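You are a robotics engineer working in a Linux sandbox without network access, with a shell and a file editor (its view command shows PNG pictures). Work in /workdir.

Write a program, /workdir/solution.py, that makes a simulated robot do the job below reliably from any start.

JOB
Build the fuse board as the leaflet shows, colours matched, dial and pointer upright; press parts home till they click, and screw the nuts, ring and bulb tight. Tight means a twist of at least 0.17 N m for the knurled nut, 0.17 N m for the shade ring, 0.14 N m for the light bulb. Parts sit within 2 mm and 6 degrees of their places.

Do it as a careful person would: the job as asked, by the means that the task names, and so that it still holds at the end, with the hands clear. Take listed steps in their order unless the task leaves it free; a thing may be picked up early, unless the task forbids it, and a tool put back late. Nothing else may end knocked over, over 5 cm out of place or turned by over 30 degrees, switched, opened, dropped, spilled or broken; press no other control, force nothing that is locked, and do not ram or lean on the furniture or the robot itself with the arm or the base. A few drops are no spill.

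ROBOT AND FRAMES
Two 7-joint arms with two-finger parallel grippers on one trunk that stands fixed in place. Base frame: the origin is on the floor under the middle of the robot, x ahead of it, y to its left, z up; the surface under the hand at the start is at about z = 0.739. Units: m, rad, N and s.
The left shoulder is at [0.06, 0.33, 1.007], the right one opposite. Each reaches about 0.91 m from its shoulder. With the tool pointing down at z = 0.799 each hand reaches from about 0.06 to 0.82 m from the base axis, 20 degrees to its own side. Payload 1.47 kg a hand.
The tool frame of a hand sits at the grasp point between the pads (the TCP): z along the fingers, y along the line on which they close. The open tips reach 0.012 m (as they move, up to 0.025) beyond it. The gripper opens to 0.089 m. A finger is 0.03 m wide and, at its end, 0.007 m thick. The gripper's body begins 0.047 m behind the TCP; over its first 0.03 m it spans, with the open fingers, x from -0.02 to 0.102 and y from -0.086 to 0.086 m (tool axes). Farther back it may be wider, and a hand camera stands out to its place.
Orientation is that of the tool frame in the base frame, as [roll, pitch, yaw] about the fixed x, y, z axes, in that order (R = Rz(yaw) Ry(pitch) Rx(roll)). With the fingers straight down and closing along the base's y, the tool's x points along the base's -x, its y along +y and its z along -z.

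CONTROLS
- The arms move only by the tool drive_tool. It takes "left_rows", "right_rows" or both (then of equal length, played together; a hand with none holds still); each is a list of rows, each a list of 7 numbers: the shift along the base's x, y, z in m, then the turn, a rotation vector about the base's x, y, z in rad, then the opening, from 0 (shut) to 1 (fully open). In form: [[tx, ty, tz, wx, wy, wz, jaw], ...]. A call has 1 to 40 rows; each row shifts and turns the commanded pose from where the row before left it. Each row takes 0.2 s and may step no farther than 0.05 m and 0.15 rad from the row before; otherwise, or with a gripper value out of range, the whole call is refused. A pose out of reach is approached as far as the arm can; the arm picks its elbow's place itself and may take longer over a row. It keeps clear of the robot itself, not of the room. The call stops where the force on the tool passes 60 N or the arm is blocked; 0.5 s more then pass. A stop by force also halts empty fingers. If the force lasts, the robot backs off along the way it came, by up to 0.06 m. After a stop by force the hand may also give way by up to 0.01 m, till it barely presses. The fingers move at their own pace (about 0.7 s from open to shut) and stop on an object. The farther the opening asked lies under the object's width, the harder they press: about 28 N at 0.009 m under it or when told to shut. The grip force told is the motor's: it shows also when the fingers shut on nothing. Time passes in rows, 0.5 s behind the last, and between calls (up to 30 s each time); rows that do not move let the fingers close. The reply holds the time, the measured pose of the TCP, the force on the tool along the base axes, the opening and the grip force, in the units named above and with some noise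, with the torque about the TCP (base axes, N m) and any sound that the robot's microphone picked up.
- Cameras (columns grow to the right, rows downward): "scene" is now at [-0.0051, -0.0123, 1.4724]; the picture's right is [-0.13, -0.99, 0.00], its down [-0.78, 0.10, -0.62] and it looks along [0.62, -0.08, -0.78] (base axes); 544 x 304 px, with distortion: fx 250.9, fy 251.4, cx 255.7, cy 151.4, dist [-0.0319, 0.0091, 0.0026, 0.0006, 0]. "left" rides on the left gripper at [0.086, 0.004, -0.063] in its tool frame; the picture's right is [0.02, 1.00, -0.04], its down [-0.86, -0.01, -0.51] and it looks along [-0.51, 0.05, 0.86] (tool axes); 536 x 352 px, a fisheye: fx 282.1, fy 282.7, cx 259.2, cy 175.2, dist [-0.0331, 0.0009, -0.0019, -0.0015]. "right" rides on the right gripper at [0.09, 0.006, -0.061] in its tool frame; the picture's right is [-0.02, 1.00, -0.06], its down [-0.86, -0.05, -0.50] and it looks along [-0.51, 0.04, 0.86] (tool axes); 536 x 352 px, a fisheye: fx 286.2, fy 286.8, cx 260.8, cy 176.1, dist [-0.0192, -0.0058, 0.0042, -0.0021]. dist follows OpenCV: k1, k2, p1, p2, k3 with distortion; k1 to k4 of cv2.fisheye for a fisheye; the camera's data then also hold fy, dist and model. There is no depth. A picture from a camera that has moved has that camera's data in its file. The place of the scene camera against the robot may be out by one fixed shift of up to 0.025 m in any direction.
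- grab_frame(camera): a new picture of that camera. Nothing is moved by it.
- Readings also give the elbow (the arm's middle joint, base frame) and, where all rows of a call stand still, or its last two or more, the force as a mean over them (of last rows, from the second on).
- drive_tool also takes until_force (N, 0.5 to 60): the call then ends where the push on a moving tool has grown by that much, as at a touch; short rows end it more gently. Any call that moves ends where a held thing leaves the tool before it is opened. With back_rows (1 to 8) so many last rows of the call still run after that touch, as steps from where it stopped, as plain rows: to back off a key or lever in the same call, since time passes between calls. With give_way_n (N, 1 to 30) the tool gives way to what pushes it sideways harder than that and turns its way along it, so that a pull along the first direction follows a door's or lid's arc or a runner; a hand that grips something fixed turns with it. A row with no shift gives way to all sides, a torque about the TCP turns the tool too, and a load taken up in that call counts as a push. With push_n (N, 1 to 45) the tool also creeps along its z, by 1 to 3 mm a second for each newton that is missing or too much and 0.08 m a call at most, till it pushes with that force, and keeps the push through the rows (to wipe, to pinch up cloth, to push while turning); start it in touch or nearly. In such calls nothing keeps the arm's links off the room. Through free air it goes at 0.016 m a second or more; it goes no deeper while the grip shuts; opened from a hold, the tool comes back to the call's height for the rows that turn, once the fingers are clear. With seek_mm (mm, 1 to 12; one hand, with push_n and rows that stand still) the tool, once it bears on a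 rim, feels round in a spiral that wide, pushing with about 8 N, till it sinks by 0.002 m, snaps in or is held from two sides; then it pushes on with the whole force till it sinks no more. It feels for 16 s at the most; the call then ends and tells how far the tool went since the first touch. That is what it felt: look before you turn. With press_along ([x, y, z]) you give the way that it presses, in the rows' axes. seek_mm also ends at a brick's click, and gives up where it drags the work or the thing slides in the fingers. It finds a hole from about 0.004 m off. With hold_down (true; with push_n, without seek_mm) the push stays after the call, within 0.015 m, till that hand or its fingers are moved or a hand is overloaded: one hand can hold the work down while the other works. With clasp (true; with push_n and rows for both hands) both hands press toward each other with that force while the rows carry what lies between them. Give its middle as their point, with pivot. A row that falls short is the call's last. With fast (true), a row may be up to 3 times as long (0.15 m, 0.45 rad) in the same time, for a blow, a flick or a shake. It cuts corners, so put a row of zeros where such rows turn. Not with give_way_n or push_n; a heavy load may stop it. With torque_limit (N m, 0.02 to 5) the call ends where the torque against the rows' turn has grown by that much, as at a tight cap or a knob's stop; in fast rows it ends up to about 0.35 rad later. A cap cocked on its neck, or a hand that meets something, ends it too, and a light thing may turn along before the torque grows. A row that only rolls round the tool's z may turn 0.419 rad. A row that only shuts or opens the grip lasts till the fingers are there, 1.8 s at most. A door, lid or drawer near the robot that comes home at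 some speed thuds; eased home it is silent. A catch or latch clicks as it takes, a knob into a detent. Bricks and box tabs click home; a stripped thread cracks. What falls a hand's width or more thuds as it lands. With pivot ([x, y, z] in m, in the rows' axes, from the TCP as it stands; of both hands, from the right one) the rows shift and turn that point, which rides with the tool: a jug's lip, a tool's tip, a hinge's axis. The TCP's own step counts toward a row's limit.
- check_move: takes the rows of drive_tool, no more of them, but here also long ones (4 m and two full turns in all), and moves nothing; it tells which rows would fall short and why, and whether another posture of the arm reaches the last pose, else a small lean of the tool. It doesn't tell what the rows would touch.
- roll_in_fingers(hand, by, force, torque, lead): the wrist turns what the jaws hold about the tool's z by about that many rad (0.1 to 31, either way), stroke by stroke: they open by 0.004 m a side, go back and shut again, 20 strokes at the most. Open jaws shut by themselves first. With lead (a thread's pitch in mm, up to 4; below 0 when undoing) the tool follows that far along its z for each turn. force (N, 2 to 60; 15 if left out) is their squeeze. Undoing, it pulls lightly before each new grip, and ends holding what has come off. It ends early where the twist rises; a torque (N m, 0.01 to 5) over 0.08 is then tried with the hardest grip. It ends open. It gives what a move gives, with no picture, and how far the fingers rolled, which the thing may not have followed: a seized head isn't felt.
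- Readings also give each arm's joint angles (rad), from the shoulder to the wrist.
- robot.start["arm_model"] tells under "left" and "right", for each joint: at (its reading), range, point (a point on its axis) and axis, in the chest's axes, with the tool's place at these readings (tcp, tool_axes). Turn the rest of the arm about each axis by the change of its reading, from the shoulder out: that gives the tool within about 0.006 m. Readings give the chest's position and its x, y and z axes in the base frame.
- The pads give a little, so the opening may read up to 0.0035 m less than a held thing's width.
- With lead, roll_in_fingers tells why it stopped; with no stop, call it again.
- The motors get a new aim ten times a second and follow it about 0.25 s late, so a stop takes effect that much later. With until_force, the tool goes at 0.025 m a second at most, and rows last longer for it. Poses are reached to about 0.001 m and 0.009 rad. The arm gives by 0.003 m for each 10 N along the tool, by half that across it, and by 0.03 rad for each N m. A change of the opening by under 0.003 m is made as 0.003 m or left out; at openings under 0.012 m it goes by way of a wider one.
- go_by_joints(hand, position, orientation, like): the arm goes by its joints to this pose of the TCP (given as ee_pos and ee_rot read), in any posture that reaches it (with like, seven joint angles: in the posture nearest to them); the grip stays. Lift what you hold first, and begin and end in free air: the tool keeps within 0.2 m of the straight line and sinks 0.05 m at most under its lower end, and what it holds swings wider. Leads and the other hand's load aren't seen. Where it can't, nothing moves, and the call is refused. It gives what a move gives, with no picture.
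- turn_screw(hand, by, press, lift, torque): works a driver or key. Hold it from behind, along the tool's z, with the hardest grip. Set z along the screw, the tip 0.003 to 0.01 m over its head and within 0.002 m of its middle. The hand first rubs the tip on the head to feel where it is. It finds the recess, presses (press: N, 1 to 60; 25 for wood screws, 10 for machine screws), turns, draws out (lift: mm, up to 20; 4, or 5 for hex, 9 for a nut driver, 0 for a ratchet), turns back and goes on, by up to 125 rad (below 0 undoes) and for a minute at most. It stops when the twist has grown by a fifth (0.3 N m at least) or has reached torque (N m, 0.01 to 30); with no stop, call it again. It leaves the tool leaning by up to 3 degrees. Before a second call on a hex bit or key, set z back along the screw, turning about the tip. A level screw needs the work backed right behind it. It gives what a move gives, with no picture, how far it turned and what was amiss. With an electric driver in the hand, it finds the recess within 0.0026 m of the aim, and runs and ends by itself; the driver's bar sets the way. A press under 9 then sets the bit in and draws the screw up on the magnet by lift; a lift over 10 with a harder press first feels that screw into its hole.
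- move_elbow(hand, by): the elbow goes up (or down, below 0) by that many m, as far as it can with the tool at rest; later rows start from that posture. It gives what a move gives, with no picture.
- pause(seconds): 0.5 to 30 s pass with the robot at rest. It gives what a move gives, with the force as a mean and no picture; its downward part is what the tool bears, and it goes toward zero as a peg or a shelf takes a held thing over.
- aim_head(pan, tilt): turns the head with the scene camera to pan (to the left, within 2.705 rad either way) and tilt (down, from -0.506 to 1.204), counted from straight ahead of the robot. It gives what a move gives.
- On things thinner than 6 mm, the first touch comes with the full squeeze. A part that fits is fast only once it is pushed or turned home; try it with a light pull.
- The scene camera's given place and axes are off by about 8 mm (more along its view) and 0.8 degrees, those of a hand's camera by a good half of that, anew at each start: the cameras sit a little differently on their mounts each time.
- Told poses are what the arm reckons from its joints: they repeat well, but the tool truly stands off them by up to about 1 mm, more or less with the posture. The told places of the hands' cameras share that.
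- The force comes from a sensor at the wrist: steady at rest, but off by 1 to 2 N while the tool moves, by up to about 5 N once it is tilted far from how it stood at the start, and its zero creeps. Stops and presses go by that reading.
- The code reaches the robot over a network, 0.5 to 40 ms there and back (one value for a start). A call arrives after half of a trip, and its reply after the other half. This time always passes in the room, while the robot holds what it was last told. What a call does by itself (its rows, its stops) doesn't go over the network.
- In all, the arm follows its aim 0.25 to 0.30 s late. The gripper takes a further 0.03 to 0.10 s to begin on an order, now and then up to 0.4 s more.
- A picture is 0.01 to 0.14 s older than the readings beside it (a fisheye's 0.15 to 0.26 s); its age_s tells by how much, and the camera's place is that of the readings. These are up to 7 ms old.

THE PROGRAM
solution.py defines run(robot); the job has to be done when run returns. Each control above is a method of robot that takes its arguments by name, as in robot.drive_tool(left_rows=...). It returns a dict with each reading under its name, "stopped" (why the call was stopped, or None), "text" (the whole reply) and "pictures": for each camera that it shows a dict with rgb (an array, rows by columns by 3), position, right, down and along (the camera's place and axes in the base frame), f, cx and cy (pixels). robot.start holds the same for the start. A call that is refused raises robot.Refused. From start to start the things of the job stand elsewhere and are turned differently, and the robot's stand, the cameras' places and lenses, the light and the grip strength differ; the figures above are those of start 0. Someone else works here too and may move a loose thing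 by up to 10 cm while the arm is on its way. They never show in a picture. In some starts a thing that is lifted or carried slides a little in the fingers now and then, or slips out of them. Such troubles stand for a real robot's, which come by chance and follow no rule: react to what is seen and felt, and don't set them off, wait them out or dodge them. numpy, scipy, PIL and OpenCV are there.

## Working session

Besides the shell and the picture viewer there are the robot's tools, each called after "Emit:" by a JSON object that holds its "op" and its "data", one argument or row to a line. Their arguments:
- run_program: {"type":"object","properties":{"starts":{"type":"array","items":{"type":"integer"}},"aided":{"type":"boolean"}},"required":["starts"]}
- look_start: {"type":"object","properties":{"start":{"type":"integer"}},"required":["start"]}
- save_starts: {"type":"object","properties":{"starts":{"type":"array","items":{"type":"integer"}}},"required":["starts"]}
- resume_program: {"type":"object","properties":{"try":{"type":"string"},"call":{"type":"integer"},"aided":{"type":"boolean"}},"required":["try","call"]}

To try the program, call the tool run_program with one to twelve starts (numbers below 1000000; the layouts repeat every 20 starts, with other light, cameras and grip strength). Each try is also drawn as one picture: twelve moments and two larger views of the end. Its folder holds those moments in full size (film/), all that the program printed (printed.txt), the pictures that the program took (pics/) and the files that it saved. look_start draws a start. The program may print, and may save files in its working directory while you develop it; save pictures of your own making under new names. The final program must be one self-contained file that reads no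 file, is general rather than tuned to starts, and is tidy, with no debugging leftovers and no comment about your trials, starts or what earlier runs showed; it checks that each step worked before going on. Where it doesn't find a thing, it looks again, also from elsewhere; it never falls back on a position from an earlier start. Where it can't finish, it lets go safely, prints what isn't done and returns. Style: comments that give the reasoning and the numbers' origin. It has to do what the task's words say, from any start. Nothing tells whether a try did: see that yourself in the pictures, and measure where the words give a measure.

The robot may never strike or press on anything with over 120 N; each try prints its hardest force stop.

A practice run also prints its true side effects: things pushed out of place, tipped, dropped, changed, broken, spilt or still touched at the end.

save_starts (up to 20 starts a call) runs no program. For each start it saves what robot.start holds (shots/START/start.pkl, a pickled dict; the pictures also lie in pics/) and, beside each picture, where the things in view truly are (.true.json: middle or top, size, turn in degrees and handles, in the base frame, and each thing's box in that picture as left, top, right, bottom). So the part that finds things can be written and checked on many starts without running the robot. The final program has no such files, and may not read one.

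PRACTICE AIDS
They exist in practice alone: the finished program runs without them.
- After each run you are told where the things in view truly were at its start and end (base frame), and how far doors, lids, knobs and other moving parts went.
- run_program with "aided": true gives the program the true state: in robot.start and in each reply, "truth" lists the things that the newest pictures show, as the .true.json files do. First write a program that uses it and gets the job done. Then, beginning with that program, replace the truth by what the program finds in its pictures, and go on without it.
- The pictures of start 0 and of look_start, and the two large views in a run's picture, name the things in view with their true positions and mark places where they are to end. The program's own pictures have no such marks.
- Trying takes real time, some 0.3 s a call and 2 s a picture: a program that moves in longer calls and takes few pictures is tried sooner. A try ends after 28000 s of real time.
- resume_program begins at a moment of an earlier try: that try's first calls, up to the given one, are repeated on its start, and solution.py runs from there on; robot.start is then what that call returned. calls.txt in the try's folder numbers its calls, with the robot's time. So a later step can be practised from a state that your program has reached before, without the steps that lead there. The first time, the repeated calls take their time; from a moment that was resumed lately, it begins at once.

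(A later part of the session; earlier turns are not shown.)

```bash
cd /workdir && sed -n 1286,1400p runs/040_start53/printed.txt | cut -c1-230
```

```text
    thread [0. 0. 0.] left 6.4 True
    insert left 6.4 of 8.0
1371.7 r drive d=[0.0, 0.0, 0.0] [551.9, 71.5, 835.2] F [-1.6, 0.3, -0.3] g29.3 
1372.4 r drive until_force=4 d=[0.0, 0.0, -0.5] [551.7, 71.3, 834.3] F [-1.8, 0.4, 0.0] g29.3 
1434.0 r roll_ by=31 torque=0.23 lead=1.75 [551.3, 70.8, 832.4] F [-1.8, 1.1, -0.5] g35.2  fingers rolled: 20.071 strokes: 7
    SCREW went 1.9 None
1435.6 r drive d=[0.0, 0.0, 0.0] [551.2, 70.9, 832.4] F [-1.7, 1.1, -0.6] g27.2 
1436.3 r drive d=[0.0, 0.0, 0.0] [551.2, 71.0, 832.4] F [-1.9, 1.2, -0.5] g23.2 
1437.3 r drive d=[0.0, 0.0, 0.0] [551.1, 71.1, 832.5] F [-2.2, 1.3, -0.6] g23.2 
1438.0 r drive pivot=[0.00019999999999997797, -0.0002999999999999947, -0.0] d=[0.0, 0.0, 0.0] [551.1, 71.1, 832.5] F [-2.2, 1.0, -0.4] g23.2 
1438.8 r drive pivot=[0.00019999999999997797, -0.0002999999999999947, -0.0] d=[0.0, 0.0, 0.0] [551.1, 71.1, 832.5] F [-2.0, 1.1, -0.5] g23.2 
1439.5 r drive pivot=[0.00019999999999997797, -0.0002999999999999947, -0.0] d=[0.0, 0.0, 0.0] [551.1, 71.2, 832.5] F [-2.0, 0.9, 0.0] g23.2 
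1440.3 r drive pivot=[0.00019999999999997797, -0.0003999999999999976, -0.0] d=[0.0, 0.0, 0.0] [551.1, 71.2, 832.5] F [-1.4, 1.4, -0.7] g23.2 
1441.0 r drive pivot=[0.00019999999999997797, -0.0003999999999999976, -0.0] d=[0.0, 0.0, 0.0] [551.1, 71.2, 832.5] F [-2.2, 0.0, -0.3] g23.2 
1441.8 r drive pivot=[0.00019999999999997797, -0.0003999999999999976, -0.0] d=[0.0, 0.0, 0.0] [551.1, 71.2, 832.5] F [-2.0, 0.5, -0.2] g23.2 
1442.5 r drive pivot=[0.00019999999999997797, -0.0003999999999999976, -0.0] d=[0.0, 0.0, 0.0] [551.1, 71.3, 832.6] F [-2.3, 1.0, -0.4] g23.2 
1443.3 r drive pivot=[0.00019999999999997797, -0.0005000000000000004, -0.0] d=[0.0, 0.0, 0.0] [551.1, 71.3, 832.6] F [-1.3, 1.0, -0.5] g23.2 
1444.0 r drive pivot=[0.00019999999999997797, -0.0005000000000000004, -0.0] d=[0.0, 0.0, 0.0] [551.2, 71.3, 832.6] F [-2.0, 0.9, -0.5] g23.2 
1445.0 r drive pivot=[9.999999999998899e-05, -0.0005000000000000004, -0.0] d=[0.0, 0.0, 0.0] [551.2, 71.3, 832.6] F [-1.6, 0.8, -0.3] g23.2 
1445.7 r drive pivot=[9.999999999998899e-05, -0.0005000000000000004, -0.0] d=[0.0, 0.0, 0.0] [551.2, 71.6, 832.7] F [-1.7, 0.6, -0.5] g23.2 
1446.7 r drive d=[0.0, 0.0, 0.0] [551.1, 71.6, 832.7] F [-1.8, 0.7, -0.4] g35.2 
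    twists [ 0.01  0.01  0.01 -0.01  0.01  0.02  0.    0.02  0.01  0.01 -0.01]
1515.0 r roll_ by=31 torque=0.23 lead=1.75 [551.6, 72.2, 831.2] F [-1.9, 0.7, -0.1] g35.2  fingers rolled: 18.5 strokes: 7
    SCREW went 1.5 None
1516.6 r drive d=[0.0, 0.0, 0.0] [551.6, 72.2, 831.2] F [-1.9, 0.7, -0.1] g27.2 
1517.9 r drive d=[0.0, 0.0, 0.0] [551.6, 72.2, 831.2] F [-1.9, 0.8, 0.0] g23.2 
1518.8 r drive d=[0.0, 0.0, 0.0] [551.6, 72.2, 831.2] F [-1.8, 0.7, -0.1] g23.2 
1519.6 r drive pivot=[0.0, 0.0, 0.0] d=[0.0, 0.0, 0.0] [551.6, 72.2, 831.2] F [-1.9, 0.7, -0.1] g23.2 
1520.3 r drive pivot=[0.0, 0.0, 0.0] d=[0.0, 0.0, 0.0] [551.6, 72.2, 831.2] F [-2.0, 0.4, -0.2] g23.2 
1521.1 r drive pivot=[0.0, 0.0, 0.0] d=[0.0, 0.0, 0.0] [551.6, 72.2, 831.2] F [-1.7, 0.7, -0.4] g23.2 
1521.8 r drive pivot=[0.0, 0.0, 0.0] d=[0.0, 0.0, 0.0] [551.6, 72.1, 831.2] F [-2.8, 0.8, 1.9] g23.2 
1522.6 r drive pivot=[0.0, 0.00010000000000000286, 0.0] d=[0.0, 0.0, 0.0] [551.6, 72.1, 831.2] F [-1.8, 0.7, 2.4] g23.2 
1523.3 r drive pivot=[0.0, 0.00010000000000000286, 0.0] d=[0.0, 0.0, 0.0] [551.7, 72.1, 831.3] F [-0.9, 1.2, 0.4] g23.2 
1524.1 r drive pivot=[-9.999999999998899e-05, 0.00010000000000000286, -0.0] d=[0.0, 0.0, 0.0] [551.7, 72.1, 831.3] F [-2.0, 0.5, 2.1] g23.2 
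1524.8 r drive pivot=[-9.999999999998899e-05, 0.00010000000000000286, -0.0] d=[0.0, 0.0, 0.0] [551.7, 72.1, 831.3] F [-2.2, 0.8, 2.4] g23.2 
1525.6 r drive pivot=[-9.999999999998899e-05, 0.00010000000000000286, -0.0] d=[0.0, 0.0, 0.0] [551.7, 72.1, 831.3] F [-1.8, 0.9, 2.1] g23.2 
1526.3 r drive pivot=[-9.999999999998899e-05, 0.00010000000000000286, -0.0] d=[0.0, 0.0, 0.0] [551.7, 72.1, 831.2] F [-1.9, 0.9, 2.0] g23.2 
1527.1 r drive pivot=[-9.999999999998899e-05, 0.00010000000000000286, 0.0] d=[0.0, 0.0, 0.0] [551.7, 72.1, 831.2] F [-1.4, 1.3, 2.1] g23.2 
1527.8 r drive pivot=[-9.999999999998899e-05, 0.00010000000000000286, 0.0] d=[0.0, 0.0, 0.0] [551.7, 72.2, 831.2] F [-1.6, 0.4, 0.9] g23.2 
1528.6 r drive pivot=[-9.999999999998899e-05, 0.0, 0.0] d=[0.0, 0.0, 0.0] [551.7, 72.2, 831.2] F [-1.6, 1.0, 0.0] g23.2 
1529.3 r drive pivot=[-9.999999999998899e-05, 0.0, 0.0] d=[0.0, 0.0, 0.0] [551.7, 72.2, 831.3] F [-2.3, 0.3, 0.4] g23.2 
1530.1 r drive pivot=[-9.999999999998899e-05, 0.0, -0.0] d=[0.0, 0.0, 0.0] [551.4, 71.8, 831.4] F [-2.4, -0.1, 1.8] g23.2 
1530.8 r drive pivot=[0.00019999999999997797, 0.0003999999999999976, -0.0] d=[0.0, 0.0, 0.0] [551.3, 71.9, 831.4] F [-3.0, -0.4, 2.2] g23.2 
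1531.6 r drive pivot=[0.00029999999999996696, 0.0002999999999999947, -0.0] d=[0.0, 0.0, 0.0] [551.3, 71.9, 831.4] F [-2.6, -1.5, 2.5] g23.2 
1532.3 r drive pivot=[0.00029999999999996696, 0.0002999999999999947, -0.0] d=[0.0, 0.0, 0.0] [551.3, 71.9, 831.4] F [-0.4, -2.0, 2.1] g23.2 
1533.1 r drive pivot=[0.00029999999999996696, 0.0002999999999999947, -0.0] d=[0.0, 0.0, 0.0] [551.2, 71.9, 831.4] F [2.4, -0.9, 1.4] g23.2 
1533.8 r drive pivot=[0.00039999999999995595, 0.0002999999999999947, -0.0] d=[0.0, 0.0, 0.0] [551.2, 72.0, 831.4] F [2.0, -2.3, 1.5] g23.2 
1534.6 r drive pivot=[0.00039999999999995595, 0.00020000000000000573, -0.0] d=[0.0, 0.0, 0.0] [550.6, 72.3, 831.4] F [2.7, -2.7, 2.8] g23.2 
1535.3 r drive pivot=[0.0010000000000000009, -0.00010000000000000286, -0.0] d=[0.0, 0.0, 0.0] [549.8, 72.9, 831.4] F [2.3, -2.9, 2.6] g23.2 
1536.1 r drive pivot=[0.0018000000000000238, -0.0007000000000000062, -0.0] d=[0.0, 0.0, 0.0] [549.1, 73.5, 831.5] F [2.4, -2.6, 2.7] g23.2 
1536.8 r drive pivot=[0.0024999999999999467, -0.0012999999999999956, -0.0] d=[0.0, 0.0, 0.0] [547.9, 74.4, 831.2] F [1.6, -2.2, 3.1] g23.2 
1537.6 r drive pivot=[0.0036999999999999256, -0.0021999999999999936, 0.0] d=[0.0, 0.0, 0.0] [545.3, 74.7, 831.4] F [0.8, -1.1, 3.1] g23.2 
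1538.3 r drive pivot=[0.006299999999999972, -0.0025000000000000022, -0.0] d=[0.0, 0.0, 0.0] [545.3, 74.7, 831.4] F [1.3, -1.1, 2.9] g23.2 
1539.1 r drive pivot=[0.006299999999999972, -0.0025000000000000022, -0.0] d=[0.0, 0.0, 0.0] [545.2, 74.7, 831.4] F [3.1, 0.8, 2.5] g23.2 
1539.8 r drive pivot=[0.006399999999999961, -0.0025000000000000022, -0.0] d=[0.0, 0.0, 0.0] [545.1, 74.7, 831.4] F [2.2, -0.8, 4.1] g23.2 
1540.6 r drive pivot=[0.00649999999999995, -0.0025000000000000022, -0.0] d=[0.0, 0.0, 0.0] [544.6, 75.0, 831.4] F [3.3, -1.4, 4.2] g23.2 
1541.3 r drive pivot=[0.007000000000000006, -0.002799999999999997, -0.0] d=[0.0, 0.0, 0.0] [543.5, 75.8, 831.3] F [2.4, -2.5, 4.6] g23.2 
1542.1 r drive pivot=[0.008099999999999996, -0.003600000000000006, -0.0] d=[0.0, 0.0, 0.0] [542.9, 76.4, 831.4] F [2.5, -3.0, 4.4] g23.2 
1542.8 r drive pivot=[0.00869999999999993, -0.004199999999999995, -0.0] d=[0.0, 0.0, 0.0] [541.9, 76.6, 831.5] F [1.9, -2.8, 4.4] g23.2 
1543.6 r drive pivot=[0.009699999999999931, -0.004400000000000001, -0.0] d=[0.0, 0.0, 0.0] [541.6, 76.8, 831.5] F [3.0, -3.0, 5.5] g23.2 
1544.4 r drive pivot=[0.010000000000000009, -0.004599999999999993, -0.0] d=[0.0, 0.0, 0.0] [539.3, 79.2, 831.4] F [1.3, -1.8, 5.7] g23.2 
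1545.1 r drive pivot=[0.012299999999999978, -0.007000000000000006, -0.0] d=[0.0, 0.0, 0.0] [539.3, 79.2, 831.4] F [1.0, -2.7, 6.1] g23.2 
1545.9 r drive pivot=[0.012299999999999978, -0.007000000000000006, -0.0] d=[0.0, 0.0, 0.0] [539.1, 79.2, 831.4] F [3.4, -2.8, 5.6] g23.2 
1546.6 r drive pivot=[0.012499999999999956, -0.007000000000000006, -0.0] d=[0.0, 0.0, 0.0] [536.6, 81.2, 831.4] F [1.2, -1.5, 5.7] g23.2 
1547.4 r drive pivot=[0.015000000000000013, -0.008999999999999994, -0.0] d=[0.0, 0.0, 0.0] [536.6, 81.2, 831.4] F [0.4, -2.8, 7.3] g23.2 
1548.1 r drive pivot=[0.015000000000000013, -0.008999999999999994, -0.0] d=[0.0, 0.0, 0.0] [536.5, 81.2, 831.3] F [2.8, -3.4, 6.9] g23.2 
1548.9 r drive pivot=[0.015100000000000002, -0.008999999999999994, -0.0] d=[0.0, 0.0, 0.0] [534.7, 82.9, 831.4] F [2.0, -3.0, 7.0] g23.2 
1549.6 r drive pivot=[0.016900000000000026, -0.010700000000000001, -0.0] d=[0.0, 0.0, 0.0] [534.7, 83.0, 831.4] F [2.9, -3.6, 7.0] g23.2 
1550.4 r drive pivot=[0.016900000000000026, -0.010800000000000004, -0.0] d=[0.0, 0.0, 0.0] [532.5, 85.3, 831.3] F [1.1, -1.5, 6.9] g23.2 
1551.1 r drive pivot=[0.019100000000000006, -0.0131, -0.0] d=[0.0, 0.0, 0.0] [532.4, 85.3, 831.3] F [3.0, -2.1, 8.0] g23.2 
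1551.9 r drive pivot=[0.019199999999999995, -0.0131, -0.0] d=[0.0, 0.0, 0.0] [531.4, 85.5, 831.1] F [2.6, -2.7, 7.9] g23.2 
1552.6 r drive pivot=[0.020199999999999996, -0.013300000000000006, 0.0] d=[0.0, 0.0, 0.0] [530.6, 86.7, 831.3] F [2.6, -3.5, 8.0] g23.2 
1553.4 r drive pivot=[0.02100000000000002, -0.014499999999999999, -0.0] d=[0.0, 0.0, 0.0] [529.9, 87.5, 831.3] F [2.8, -3.8, 7.8] g23.2 
1554.1 r drive pivot=[0.02169999999999994, -0.015299999999999994, -0.0] d=[0.0, 0.0, 0.0] [529.1, 88.1, 831.1] F [2.6, -3.6, 8.5] g23.2 
1554.9 r drive pivot=[0.022499999999999964, -0.015899999999999997, 0.0] d=[0.0, 0.0, 0.0] [528.9, 88.3, 831.1] F [2.8, -4.2, 9.9] g23.2 
1555.6 r drive pivot=[0.022699999999999942, -0.016100000000000003, 0.0] d=[0.0, 0.0, 0.0] [526.9, 90.3, 831.1] F [3.5, -2.9, 9.3] g23.2 
1556.4 r drive pivot=[0.024699999999999944, -0.018100000000000005, 0.0] d=[0.0, 0.0, 0.0] [526.7, 90.5, 831.1] F [3.0, -4.6, 9.7] g23.2 
1557.2 r drive pivot=[0.024900000000000033, -0.018299999999999997, 0.0] d=[0.0, 0.0, 0.0] [523.9, 94.5, 830.9] F [2.5, 0.6, 9.0] g23.2 
1558.0 r drive pivot=[0.027699999999999947, -0.0223, 0.0] d=[0.0, 0.0, 0.0] [523.9, 94.6, 830.9] F [2.0, -1.0, 9.6] g23.2 
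1558.7 r drive pivot=[0.027699999999999947, -0.022400000000000003, 0.0] d=[0.0, 0.0, 0.0] [523.9, 94.6, 830.9] F [3.3, -3.5, 10.7] g23.2 
1559.5 r drive pivot=[0.027699999999999947, -0.022400000000000003, 0.0] d=[0.0, 0.0, 0.0] [521.7, 96.6, 830.8] F [1.8, -2.0, 10.8] g23.2 
1560.2 r drive pivot=[0.029899999999999927, -0.024400000000000005, 0.0] d=[0.0, 0.0, 0.0] [521.5, 96.6, 830.7] F [3.2, -1.9, 10.9] g23.2 
1561.0 r drive pivot=[0.030100000000000016, -0.024400000000000005, 0.0] d=[0.0, 0.0, 0.0] [520.8, 96.9, 830.7] F [4.3, -2.0, 10.0] g23.2 
1561.7 r drive pivot=[0.03079999999999994, -0.0247, 0.0] d=[0.0, 0.0, 0.0] [519.7, 97.7, 830.6] F [3.3, -3.2, 10.4] g23.2 
1562.5 r drive pivot=[0.03189999999999993, -0.025499999999999995, 0.0] d=[0.0, 0.0, 0.0] [518.9, 98.4, 830.6] F [4.2, -3.4, 10.6] g23.2 
1563.2 r drive pivot=[0.03269999999999995, -0.0262, 0.0] d=[0.0, 0.0, 0.0] [517.7, 99.5, 830.3] F [1.6, -5.2, 11.2] g23.2 
1564.6 r drive d=[0.0, 0.0, 0.0] [517.7, 99.5, 830.2] F [-1.6, 1.0, -0.1] g35.2 
    twists [ 0.01  0.02  0.02  0.01  0.03  0.03  0.03  0.    0.01  0.08  0.11  0.14  0.15  0.11  0.09  0.06  0.09  0.08  0.06  0.05  0.09  0.04  0.04 -0.01  0.03  0.08  0.    0.05  0.07  0.06  0.04  0.    0.04
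  0.    0.04 -0.03  0.01  0.06  0.06  0.    0.02  0.03  0.04 -0.02 -0.01 -0.02  0.02  0.03  0.03  0.05  0.07  0.08  0.08  0.05 -0.01 -0.02  0.01  0.03  0.04]
1583.7 r roll_ by=31 torque=0.23 lead=1.75 [518.3, 99.0, 829.2] F [-1.9, 1.0, -0.3] g35.5 the twist at the wrist rose to the torque asked for fingers rolled: 0.017 strokes: 2 stopped: the twist at the wrist rose to the torque aske
    SCREW went 1.0 the twist at the wrist rose to the torque asked for
1585.2 r drive d=[0.0, 0.0, 0.0] [518.3, 99.0, 829.2] F [-2.0, 1.0, -0.4] g27.6 
1586.5 r drive d=[0.0, 0.0, 0.0] [518.3, 99.0, 829.2] F [-2.0, 1.1, -0.3] g23.6 
1587.4 r drive d=[0.0, 0.0, 0.0] [518.3, 99.0, 829.3] F [-1.5, 1.2, -0.3] g23.2 
1588.2 r drive pivot=[0.0, 0.0, -0.0] d=[0.0, 0.0, 0.0] [518.3, 99.0, 829.3] F [-1.8, 1.2, -0.2] g23.2 
1588.9 r drive pivot=[0.0, 0.0, -0.0] d=[0.0, 0.0, 0.0] [518.3, 99.0, 829.3] F [-2.2, 0.8, 0.3] g23.2 
1589.7 r drive pivot=[0.0, 0.0, -0.0] d=[0.0, 0.0, 0.0] [518.2, 99.0, 829.3] F [-2.3, 0.5, 0.0] g23.2 
1590.4 r drive pivot=[9.999999999998899e-05, 0.0, -0.0] d=[0.0, 0.0, 0.0] [518.2, 99.0, 829.2] F [-1.8, 0.7, 0.0] g23.2 
1591.2 r drive pivot=[9.999999999998899e-05, 0.0, 0.0] d=[0.0, 0.0, 0.0] [518.2, 99.0, 829.2] F [-2.3, 0.4, -0.3] g23.2 
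1591.9 r drive pivot=[9.999999999998899e-05, 0.0, 0.0] d=[0.0, 0.0, 0.0] [518.2, 99.0, 829.2] F [-2.3, 0.4, 0.0] g23.6 
1592.7 r drive pivot=[9.999999999998899e-05, 0.0, 0.0] d=[0.0, 0.0, 0.0] [518.2, 99.0, 829.2] F [-2.1, 0.6, -0.1] g23.6 
1593.4 r drive pivot=[9.999999999998899e-05, 0.0, 0.0] d=[0.0, 0.0, 0.0] [518.2, 99.0, 829.2] F [-2.0, 0.5, -0.3] g23.6 
1594.2 r drive pivot=[9.999999999998899e-05, 0.0, 0.0] d=[0.0, 0.0, 0.0] [518.2, 99.0, 829.2] F [-2.0, 0.8, -0.2] g23.6 
1594.9 r drive pivot=[9.999999999998899e-05, 0.0, 0.0] d=[0.0, 0.0, 0.0] [518.2, 99.0, 829.2] F [-1.8, 1.0, -0.1] g23.6 
1595.9 r drive d=[0.0, 0.0, 0.0] [518.2, 99.0, 829.2] F [-1.9, 0.9, -0.3] g35.5 
    twists [0.22 0.23 0.18 0.25 0.21 0.29 0.09 0.22 0.24 0.25]
1597.0 r drive d=[0.0, 0.0, 46.9] [518.4, 99.3, 876.1] F [-2.0, 0.8, -0.8] g35.5 
1598.2 r drive d=[0.0, 0.0, 0.0] [518.4, 99.4, 875.9] F [-1.8, 0.7, -0.3] g88.7 
1598.9 r drive d=[0.0, 0.0, 0.0] [518.4, 99.4, 875.9] F [-1.9, 0.9, -0.3] g88.7 
    picture 102 real 2259 cpu 55
    board moved [21.8 24.8] -14.0 agree 0.25
1606.0 r go_by [299.9, -480.0, 1079.6] F [-2.0, 0.9, -0.1] g88.7 
1608.0 l go_by [406.3, 165.4, 1018.4] F [-0.4, 0.0, -0.6] g0.0 
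1608.8 l drive d=[0.0, 0.0, 0.0] [406.4, 165.5, 1018.4] F [-0.5, -0.2, -0.9] g0.0 
    picture 103 real 2269 cpu 59
```

```bash
cd /workdir && for d in runs/040_start*; do echo $d; awk '/===== knurled nut/{f=1} /===== lamp holder/{f=0} f' $d/printed.txt | grep -E "SCREW|twists|board moved" | cut -c1-200; done
```

```text
runs/040_start20
    board moved [ 0.1 -0.9] -0.05 agree 0.75
    SCREW went 2.6 None
    twists [0.01 0.01 0.   0.01 0.01 0.01 0.01 0.   0.01 0.01 0.02]
    SCREW went 3.2 None
    twists [0.01 0.   0.01 0.01 0.01 0.01 0.02 0.02 0.01 0.01 0.01]
    SCREW went 0.2 the twist at the wrist rose to the torque asked for
    twists [0.32 0.27]
    board moved [0.2 0.8] -0.01 agree 0.68
    board moved [-0.8 -1. ] -0.04 agree 0.73
    SCREW went 3.3 None
    twists [0.01 0.   0.01 0.   0.01 0.   0.01 0.   0.   0.   0.01]
    SCREW went 1.7 None
    twists [ 0.    0.    0.   -0.01  0.    0.    0.    0.   -0.01  0.01  0.  ]
    SCREW went 0.3 the twist at the wrist rose to the torque asked for
    twists [0.33 0.18 0.34 0.14 0.24 0.36]
    board moved [-0.3  0.8] -0.06 agree 0.70
runs/040_start25
    board moved [ 0.1 -0.7] -0.15 agree 0.73
    SCREW went 3.3 None
    twists [0.01 0.02 0.01 0.   0.01 0.01 0.01 0.01 0.01 0.01 0.01]
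    SCREW went 2.2 None
    twists [ 0.01  0.01  0.    0.01 -0.01  0.   -0.02  0.01 -0.01  0.    0.01]
    SCREW went 2.3 the twist at the wrist rose to the torque asked for
    twists [0.27 0.31]
    board moved [0.1 0.6] 0.07 agree 0.69
    board moved [-0.  -0.5] -0.01 agree 0.74
    SCREW went 3.8 None
    twists [ 0.    0.   -0.01  0.    0.    0.    0.    0.01  0.01  0.    0.  ]
    SCREW went 2.1 None
    twists [ 0.02  0.02  0.01  0.01  0.01 -0.01  0.01  0.02  0.    0.    0.01]
    SCREW went 1.6 the twist at the wrist rose to the torque asked for
    twists [0.28 0.15 0.23 0.29]
    board moved [0.  0.8] -0.03 agree 0.68
runs/040_start29
    board moved [ 0.1 -0.4] -0.02 agree 0.75
    SCREW went 4.1 None
    twists [ 0.01  0.01 -0.01  0.02  0.03  0.01  0.    0.02  0.    0.02  0.01]
    SCREW went 2.8 None
    twists [ 0.01  0.    0.01  0.    0.01  0.02  0.01 -0.01  0.    0.01  0.01]
    SCREW went 1.6 the twist at the wrist rose to the torque asked for
    twists [0.22 0.21 0.19 0.19 0.23 0.17 0.17 0.28 0.12 0.24 0.27]
    board moved [0.4 0.2] -0.03 agree 0.73
    board moved [-0.8 -0.2] -0.06 agree 0.74
    SCREW went 3.6 None
    twists [0.   0.02 0.01 0.01 0.02 0.   0.02 0.   0.02 0.03 0.01]
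    SCREW went 2.0 None
    twists [ 0.03  0.02  0.02  0.01  0.02  0.01  0.01  0.02  0.01  0.01 -0.01]
    SCREW went 1.4 the twist at the wrist rose to the torque asked for
    twists [0.14 0.16 0.15 0.13 0.1  0.08 0.05 0.04 0.08 0.2  0.17 0.23 0.21 0.18 0.24 0.2  0.26 0.23 0.22 0.25 0.25]
    board moved [ 0.3 -0.1] 0.07 agree 0.66
runs/040_start34
    board moved [0.6 0. ] -0.15 agree 0.69
    SCREW went 3.3 None
    twists [ 0.01  0.01  0.01  0.01  0.01  0.    0.01  0.    0.01 -0.01  0.  ]
    SCREW went 2.8 None
    twists [0.   0.   0.01 0.01 0.01 0.01 0.01 0.01 0.01 0.01 0.01]
    SCREW went 1.6 the twist at the wrist rose to the torque asked for
    twists [0.26 0.33]
    board moved [0.1 0.2] 0.2 agree 0.63
    board moved [ 0.4 -0.8] -0.14 agree 0.68
    SCREW went 1.7 None
    twists [0.02 0.03 0.02 0.03 0.02 0.03 0.03 0.01 0.02 0.02 0.02]
    SCREW went 1.6 None
    twists [ 0.    0.01 -0.01  0.    0.01  0.01  0.01  0.02  0.01  0.    0.01]
    SCREW went 1.6 the twist at the wrist rose to the torque asked for
    twists [0.28 0.3 ]
    board moved [-0.3  0.5] 0.08 agree 0.70
runs/040_start35
    board moved [ 0.1 -0.3] -0.04 agree 0.74
    SCREW went 2.4 None
    twists [0.02 0.03 0.03 0.03 0.02 0.03 0.03 0.04 0.03 0.02 0.04]
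    SCREW went 2.1 None
    twists [0.03 0.03 0.03 0.02 0.03 0.02 0.02 0.02 0.02 0.03 0.03]
    SCREW went -0.3 the twist at the wrist rose to the torque asked for
    twists [0.37 0.27]
    board moved [-0.1 -0.2] -0.01 agree 0.71
    board moved [-0.4  0.1] 0.03 agree 0.73
    SCREW went 2.1 None
    twists [0.03 0.02 0.02 0.03 0.02 0.02 0.03 0.03 0.04 0.03 0.02]
    SCREW went 1.7 None
    twists [ 0.    0.01  0.    0.02  0.    0.02  0.02 -0.01  0.    0.02  0.02]
    SCREW went 0.7 the twist at the wrist rose to the torque asked for
    twists [0.32 0.19 0.24 0.29]
    board moved [-0.5 -0. ] -0.17 agree 0.73
runs/040_start36
    board moved [0.2 0. ] 0.09 agree 0.74
    SCREW went 2.1 None
    twists [0.01 0.02 0.01 0.02 0.   0.01 0.   0.02 0.02 0.   0.02]
    SCREW went 1.4 the twist at the wrist rose to the torque asked for
    twists [0.28 0.26]
    board moved [ 0.4 -0.9] -0.17 agree 0.73
    board moved [-0.3  0.4] 0.05 agree 0.74
    SCREW went 1.1 None
    twists [ 0.02  0.03  0.03  0.02  0.03  0.04 -0.01  0.02  0.02  0.01  0.04]
    board moved [ 0.4 -0.9] 0.05 agree 0.73
    SCREW went 0.5 the twist at the wrist rose to the torque asked for
    twists [0.29 0.21 0.26 0.25]
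    board moved [-0.3  0. ] -0.16 agree 0.69
runs/040_start37
    board moved [ 0.9 -1.3] -0.2 agree 0.73
    SCREW went 2.6 None
    twists [ 0.    0.01  0.   -0.01  0.01  0.    0.01 -0.01  0.01  0.01  0.01]
    SCREW went 0.7 the twist at the wrist rose to the torque asked for
    twists [0.36 0.08 0.37 0.2  0.24 0.26]
    board moved [0.1 1.4] 0.22 agree 0.67
    board moved [-0.7 -0.6] -0.04 agree 0.77
    SCREW went 1.6 None
    twists [0.01 0.02 0.02 0.02 0.02 0.02 0.02 0.02 0.02 0.01 0.02]
    SCREW went 1.2 the twist at the wrist rose to the torque asked for
    twists [0.18 0.34 0.3 ]
    board moved [-0.3 -0.2] -0.02 agree 0.73
runs/040_start38
    board moved [ 0.3 -0.6] 0.09 agree 0.76
    SCREW went 2.9 None
    twists [0.01 0.02 0.02 0.01 0.01 0.01 0.01 0.   0.01 0.01 0.  ]
    SCREW went 1.8 None
    twists [ 0.01  0.    0.01  0.01  0.   -0.01  0.01 -0.02 -0.01 -0.01  0.  ]
    SCREW went 0.0 the twist at the wrist rose to the torque asked for
    twists [0.24 0.24]
    board moved [-0.1  0.2] 0.08 agree 0.72
    board moved [ 0.1 -0.5] -0.04 agree 0.74
    SCREW went 2.5 None
    twists [ 0.    0.    0.01 -0.01  0.01  0.    0.    0.    0.    0.01  0.  ]
    SCREW went 2.3 None
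    twists [ 0.01  0.01  0.01  0.02  0.01 -0.01  0.01  0.    0.02  0.    0.01]
    SCREW went 1.0 the twist at the wrist rose to the torque asked for
    twists [0.27 0.26]
    board moved [-0.3 -0.3] 0.16 agree 0.72
runs/040_start39
    board moved [ 0.3 -0.1] -0.0 agree 0.81
    SCREW went 2.9 None
    twists [ 0.02  0.01  0.02  0.02  0.02  0.    0.02  0.02  0.01  0.   -0.01]
    SCREW went 2.0 None
    twists [ 0.01  0.01 -0.01  0.02  0.02  0.03  0.01  0.    0.02  0.01  0.  ]
    SCREW went 0.1 the twist at the wrist rose to the torque asked for
    twists [0.26 0.27]
    board moved [-0.2  0.1] -0.08 agree 0.74
    board moved [-0.5 -0.5] -0.01 agree 0.79
    SCREW went 2.7 None
    twists [0.01 0.01 0.02 0.02 0.01 0.01 0.01 0.02 0.   0.   0.  ]
    SCREW went 2.3 None
    twists [ 0.   -0.01  0.01  0.02  0.02  0.02 -0.02 -0.01  0.01  0.01  0.01]
    SCREW went 0.4 the twist at the wrist rose to the torque asked for
    twists [0.27 0.28]
    board moved [0.3 0.4] 0.04 agree 0.72
runs/040_start53
    board moved [ 0. -0.] -0.06 agree 0.76
    SCREW went 1.9 None
    twists [ 0.02  0.    0.01  0.01  0.   -0.01  0.01  0.01  0.01  0.01  0.01]
    SCREW went 2.4 the twist at the wrist rose to the torque asked for
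    twists [0.26 0.22 0.22 0.19 0.23 0.2  0.21 0.19 0.2  0.16 0.2  0.15 0.2  0.18 0.15 0.15 0.17 0.18 0.17 0.13 0.13 0.11 0.1  0.1  0.06 0.   0.06 0.11 0.16 0.19 0.16 0.22 0.21 0.27 0.23 0.26 0.21 0.2
    board moved [-0.1  0.3] 0.05 agree 0.75
    board moved [-0.2 -0.8] -0.14 agree 0.77
    SCREW went 1.9 None
    twists [ 0.01  0.01  0.01 -0.01  0.01  0.02  0.    0.02  0.01  0.01 -0.01]
    SCREW went 1.5 None
    twists [ 0.01  0.02  0.02  0.01  0.03  0.03  0.03  0.    0.01  0.08  0.11  0.14  0.15  0.11  0.09  0.06  0.09  0.08  0.06  0.05  0.09  0.04  0.04 -0.01  0.03  0.08  0.    0.05  0.07  0.06  0.04  0
    SCREW went 1.0 the twist at the wrist rose to the torque asked for
    twists [0.22 0.23 0.18 0.25 0.21 0.29 0.09 0.22 0.24 0.25]
    board moved [21.8 24.8] -14.0 agree 0.25
    board moved [-3.7  6.7] 0.43 agree 0.17
    board moved [-3.4  5.5] 0.41 agree 0.17
    board moved [3.  5.6] 0.13 agree 0.17
    board moved [0.3 0.2] -0.02 agree 0.73
    SCREW went 0.0 the twist at the wrist rose to the torque asked for
    twists [ 0.3   0.21  0.17  0.24  0.11  0.15  0.12  0.18  0.02  0.16  0.16  0.11  0.1   0.1   0.09  0.06  0.06  0.    0.02  0.08  0.15  0.14  0.2   0.22  0.22  0.25  0.22  0.28  0.13  0.21  0.16  0
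    board moved [-0.1 -0.1] 0.1 agree 0.74
    SCREW went -0.1 the twist at the wrist rose to the torque asked for
    twists [0.25 0.25]
    board moved [-0.4  0.5] 0.07 agree 0.70
```

```bash
cd /workdir && cat dev/dev_log.py; cat dev/raw.py; cat dev/replay.py
```

```text
import pickle, time, os
np.set_printoptions(precision=4, suppress=True, linewidth=200)
PLAIN = ('clock', 'left_', 'right_', 'chest', 'head pan', 'left joints', 'right joints', 'stops so far', 'stopped in row', 'hardest press')
T0 = time.time()
NPIC = [0]
def say(*a):
    print('   ', *a, flush=True)
SCENE = []
def log_call(arm, rep, control, k):
    arm.reply = rep
    extra = [l for l in rep['text'].split('\n') if not l.startswith(PLAIN)]
    opts = {a: b for a, b in k.items() if a not in ('left_rows', 'right_rows', 'hand', 'position', 'orientation', 'like')}
    rows = k.get(arm.side + '_rows')
    if rows: opts['d'] = (np.array(rows)[:, :3].sum(0) / MM).round(1).tolist()
    if 'like' in k and np.abs(arm.joints - k['like']).max() > 0.1: opts['DQ'] = (arm.joints - k['like']).round(2).tolist()
    stop = (rep['stopped'] or '').split(';')[0].replace('the force on the tool changed by as much as was asked', 'FORCE')
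    print('%6.1f' % rep['clock'], arm.side[0], control[:5], *['%s=%s' % o for o in opts.items()], (arm.tool[:3, 3] / MM).round(1).tolist(), 'F', rep[arm.side + '_ft_force'],
          'g%.1f' % (arm.gap / MM), stop, *extra, flush=True)
def log_picture(arm, reply):
    with open('log.pkl', 'ab') as f:
        pickle.dump((arm.side, reply, arm.reply, arm.camera_error), f)
    say('picture', NPIC[0], 'real %.0f cpu %.0f' % (time.time() - T0, time.process_time())); NPIC[0] += 1
    arm.truth = reply.get('truth', [])
    TRUTH[:] = arm.truth
TRUTH = []
def check(view, kind, T):
    p = apply(T, kind.shape.middle)
    c = [t for t in TRUTH if kind.name in t['name']]
    if not c: return ''
    t = min(c, key=lambda t: np.linalg.norm(p - t['centre']))
    d = (t['centre'] - p)
    return 'TRUE-est(tool) %s tilt %s yaw %s/%.0f' % ((d @ view.tool[:3, :3] / MM).round(1), t['tilt'], t['yaw'], np.arctan2(T[1, 0], T[0, 0]) / DEG)
import zlib, glob
ONLY = ()
class Recorder:
    def __init__(s, robot): s.robot, s.start, s.Refused, s.clock, s.n = robot, robot.start, robot.Refused, robot.start['clock'], 0
    def put(s, *item):
        with open('tape.pkl', 'ab') as f: pickle.dump(item, f)
    def __getattr__(s, control):
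        def call(**k):
            s.n += 1
            try: rep = getattr(s.robot, control)(**k)
            except s.Refused as e:
                s.put(control, k, str(e)); raise
            s.clock = rep.get('clock', s.clock)
            s.put(control, k, NPIC[0] if control == 'grab_frame' else {a: b for a, b in rep.items() if a not in ('pictures', 'truth')})
            return rep
        return call
ARM_KEYS = 'jaw camera_error parked camera tool joints gap force torque stopped'.split()
def state_of(job):
    s, b = job.scene, job.bench
    return dict(clear=zlib.compress(b.clear.tobytes()), bench={k: getattr(b, k) for k in ('top', 'wall', 'wood')}, panel=s.finder.panel,
                scene={k: v for k, v in vars(s).items() if k not in ('bench', 'finder', 'arms', 'parts', 'seats', 'doubts', 'built', 'kinds', 'done', 'ear')}, ear=dict(vars(s.ear)),
                seats=[(t.step.name, t.pose, t.colour) for t in s.seats], doubts=[(k.name, p) for k, p in s.doubts],
                parts=[dict(vars(p), kind=p.kind.name) for p in s.parts], arms=[{k: getattr(a, k) for k in ARM_KEYS} for a in s.arms],
                job={k: v for k, v in vars(job).items() if k not in ('scene', 'bench', 'ear')}, chance=CHANCE.bit_generator.state)
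def job_of(d, robot, start):
    real, robot.start = robot.start, start
    s = Scene(robot); robot.start = real; b = s.bench; job = Job(s)
    b.clear = np.frombuffer(zlib.decompress(d['clear']), 'f4').reshape(MAP_SIZE).copy(); vars(b).update(d['bench']); s.finder.panel = d['panel']
    vars(s.ear).update(d.get('ear', {})); vars(s).update(d['scene']); vars(job).update(d['job']); CHANCE.bit_generator.state = d['chance']
    s.kinds, s.built = make_kinds(s.scale), draw_board().scaled(s.scale)
    for t in [Seat(step, place, s.scale) for step in STEPS for place in step.places]:
        m = [c for n, T, c in d['seats'] if n == t.step.name and np.allclose(T[:2], t.pose[:2], atol=2e-3)]
        if m: t.colour = m[0]; s.seats.append(t)
        elif not ONLY or t.step.name in ONLY: s.built.join(s.kinds[t.step.name].shape, t.pose); s.done.append(t)
    s.doubts = [(s.kinds[n], p) for n, p in d['doubts']]
    for p in d['parts']:
        s.parts.append(Part(s.kinds[p['kind']], p['tints'], p['pose'])); vars(s.parts[-1]).update(p, kind=s.kinds[p['kind']])
    for a, v in zip(s.arms, d['arms']): vars(a).update(v)
    s.furnish()
    return job
_advance = Job.advance
def advance(job, step):
    r = job.scene.arms[0].robot
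    if isinstance(r, Recorder): r.put('state', (r.n, r.clock, step.name), state_of(job))
    say('@ call', r.n)
    return _advance(job, step)
Job.advance = advance
def readlog(path):
    out = []
    with open(path, 'rb') as f:
        while True:
            try: out.append(pickle.load(f))
            except (EOFError, pickle.UnpicklingError): return out
def resumed(robot):
    for path in sorted(glob.glob('/workdir/runs/*/tape.pkl'))[::-1]:
        for item in readlog(path):
            if item[0] == 'state' and abs(item[1][1] - robot.start['clock']) < 2 and all(
                    np.allclose(a['tool'][:3, 3], robot.start[n + '_ee_pos'], atol=1e-3) for n, a in zip(SHOULDER, item[2]['arms'])):
                job = job_of(item[2], robot, pickle.load(open('/workdir/shots/0/start.pkl', 'rb'))); SCENE.append(job.scene)
                try: job.build(); print('The fuse board is built.')
                except Trouble as e: print('Stopped:', e)
                return
    print('NO STATE')
_run = run
def run(robot):
    import traceback
    try:
        (resumed if robot.start['clock'] > 0 else _run)(Recorder(robot))
        sc = SCENE[0]; v = sc.overlook(sc.board[:3, 3], 0.25); say('FINAL picture', NPIC[0] - 1)
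        for t in TRUTH:
            b = [t for t in TRUTH if t['name'] == 'fuse board'][0]
            B = pose((*b['centre'][:2], b['foot_top_z'][0])) @ turn(b['yaw'] * DEG * Z)
            say('END', t['name'], (apply(inverse(B), t['centre']) / MM / sc.scale).round(1), 'yaw', (t['yaw'] - b['yaw'] + 180) % 360 - 180, 'tilt', t['tilt'])
    except Exception: print(traceback.format_exc())
    print('\n' * 2500)
import numpy as np
PLAIN = ('clock', 'left_', 'right_', 'chest', 'head pan', 'left joints', 'right joints', 'stops so far', 'stopped', 'hardest press')
class H:
    def __init__(s,robot,side,jaw): s.r,s.side,s.jaw,s.loud,s.n=robot,side,jaw,True,0; s.show('start',robot.start)
    def show(s,tag,rep):
        s.rep=rep; n=s.side; s.p=np.array(rep[n+'_ee_pos'])*1000; s.F=np.array(rep[n+'_ft_force']); s.T=np.array(rep[n+'_torque']); s.text=rep.get('text','')
        heard=' '.join(l for l in s.text.split('\n') if l.startswith('heard')); s.n+=heard.count('snap')-heard.count('pop')
        if s.loud or heard: print('%.1f'%rep['clock'],tag,s.p.round(1).tolist(),'F',rep[n+'_ft_force'],'T',rep[n+'_torque'],'g%.1f'%(rep[n+'_finger_gap']*1000),(rep.get('stopped') or '')[-40:],*[l for l in s.text.split('\n') if not l.startswith(PLAIN)],flush=True)
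        return rep
    def d(s,x=0,y=0,z=0,wz=0,gap=None,n=1,wx=0,wy=0,**k):
        if gap is not None: s.jaw=gap/89
        return s.show('d%s%s'%([round(float(v),2) for v in (x,y,z,wz)],k or ''),s.r.drive_tool(**{s.side+'_rows':[[float(v) for v in (x/1000/n,y/1000/n,z/1000/n,wx/n,wy/n,wz/n,s.jaw)]]*n},**k))
    def to(s,p,**k):
        for _ in range(2): v=np.array(p)-s.p; s.d(*v,n=int(np.linalg.norm(v)/20)+1,**k)
    def now(s,tag): l,s.loud=s.loud,True; n=s.n; s.show(tag,s.rep); s.loud=l; s.n=n
    def roll(s,**k):
        s.show('roll%s'%k,s.r.roll_in_fingers(hand=s.side,**k)); s.jaw=s.rep[s.side+'_finger_gap']/.089; return s.rep
# exec this; job=restore('018_start2', time) ; job.advance(job.step) replays from the tape
exec(open('/workdir/dev/load.py').read()); exec(compile(open('/workdir/dev/dev_log.py').read(),'dev_log','exec'))
def log_picture(arm, reply): TRUTH[:]=reply.get('truth',[]); say('picture',arm.robot.pic)
class Diverged(Exception): pass
class Tape:
    class Refused(Exception): pass
    def __init__(s,run,items,n): s.run,s.items,s.start,s.pics,s.n=run,[i for i in items if i[0]!='state'],None,None,n
    def __getattr__(s,control):
        def call(**k):
            c,kk,rep=s.items.pop(0); s.n+=1
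            if c!=control: raise Diverged((c,control))
            if isinstance(rep,str): raise s.Refused(rep)
            if c=='grab_frame':
                s.pics=s.pics or readlog(f'/workdir/runs/{s.run}/log.pkl'); s.pic=rep; return s.pics[rep][1]
            return rep
        return call
def restore(run,t):
    items=readlog(f'/workdir/runs/{run}/tape.pkl'); i=[i for i,x in enumerate(items) if x[0]=='state' and x[1][1]<=t][-1]
    job=job_of(items[i][2],Tape(run,items[i:],items[i][1][0]),pickle.load(open('/workdir/shots/0/start.pkl','rb')))
    print('restored',items[i][1]); return job,[s for s in STEPS if s.name==items[i][1][2]][0]
```

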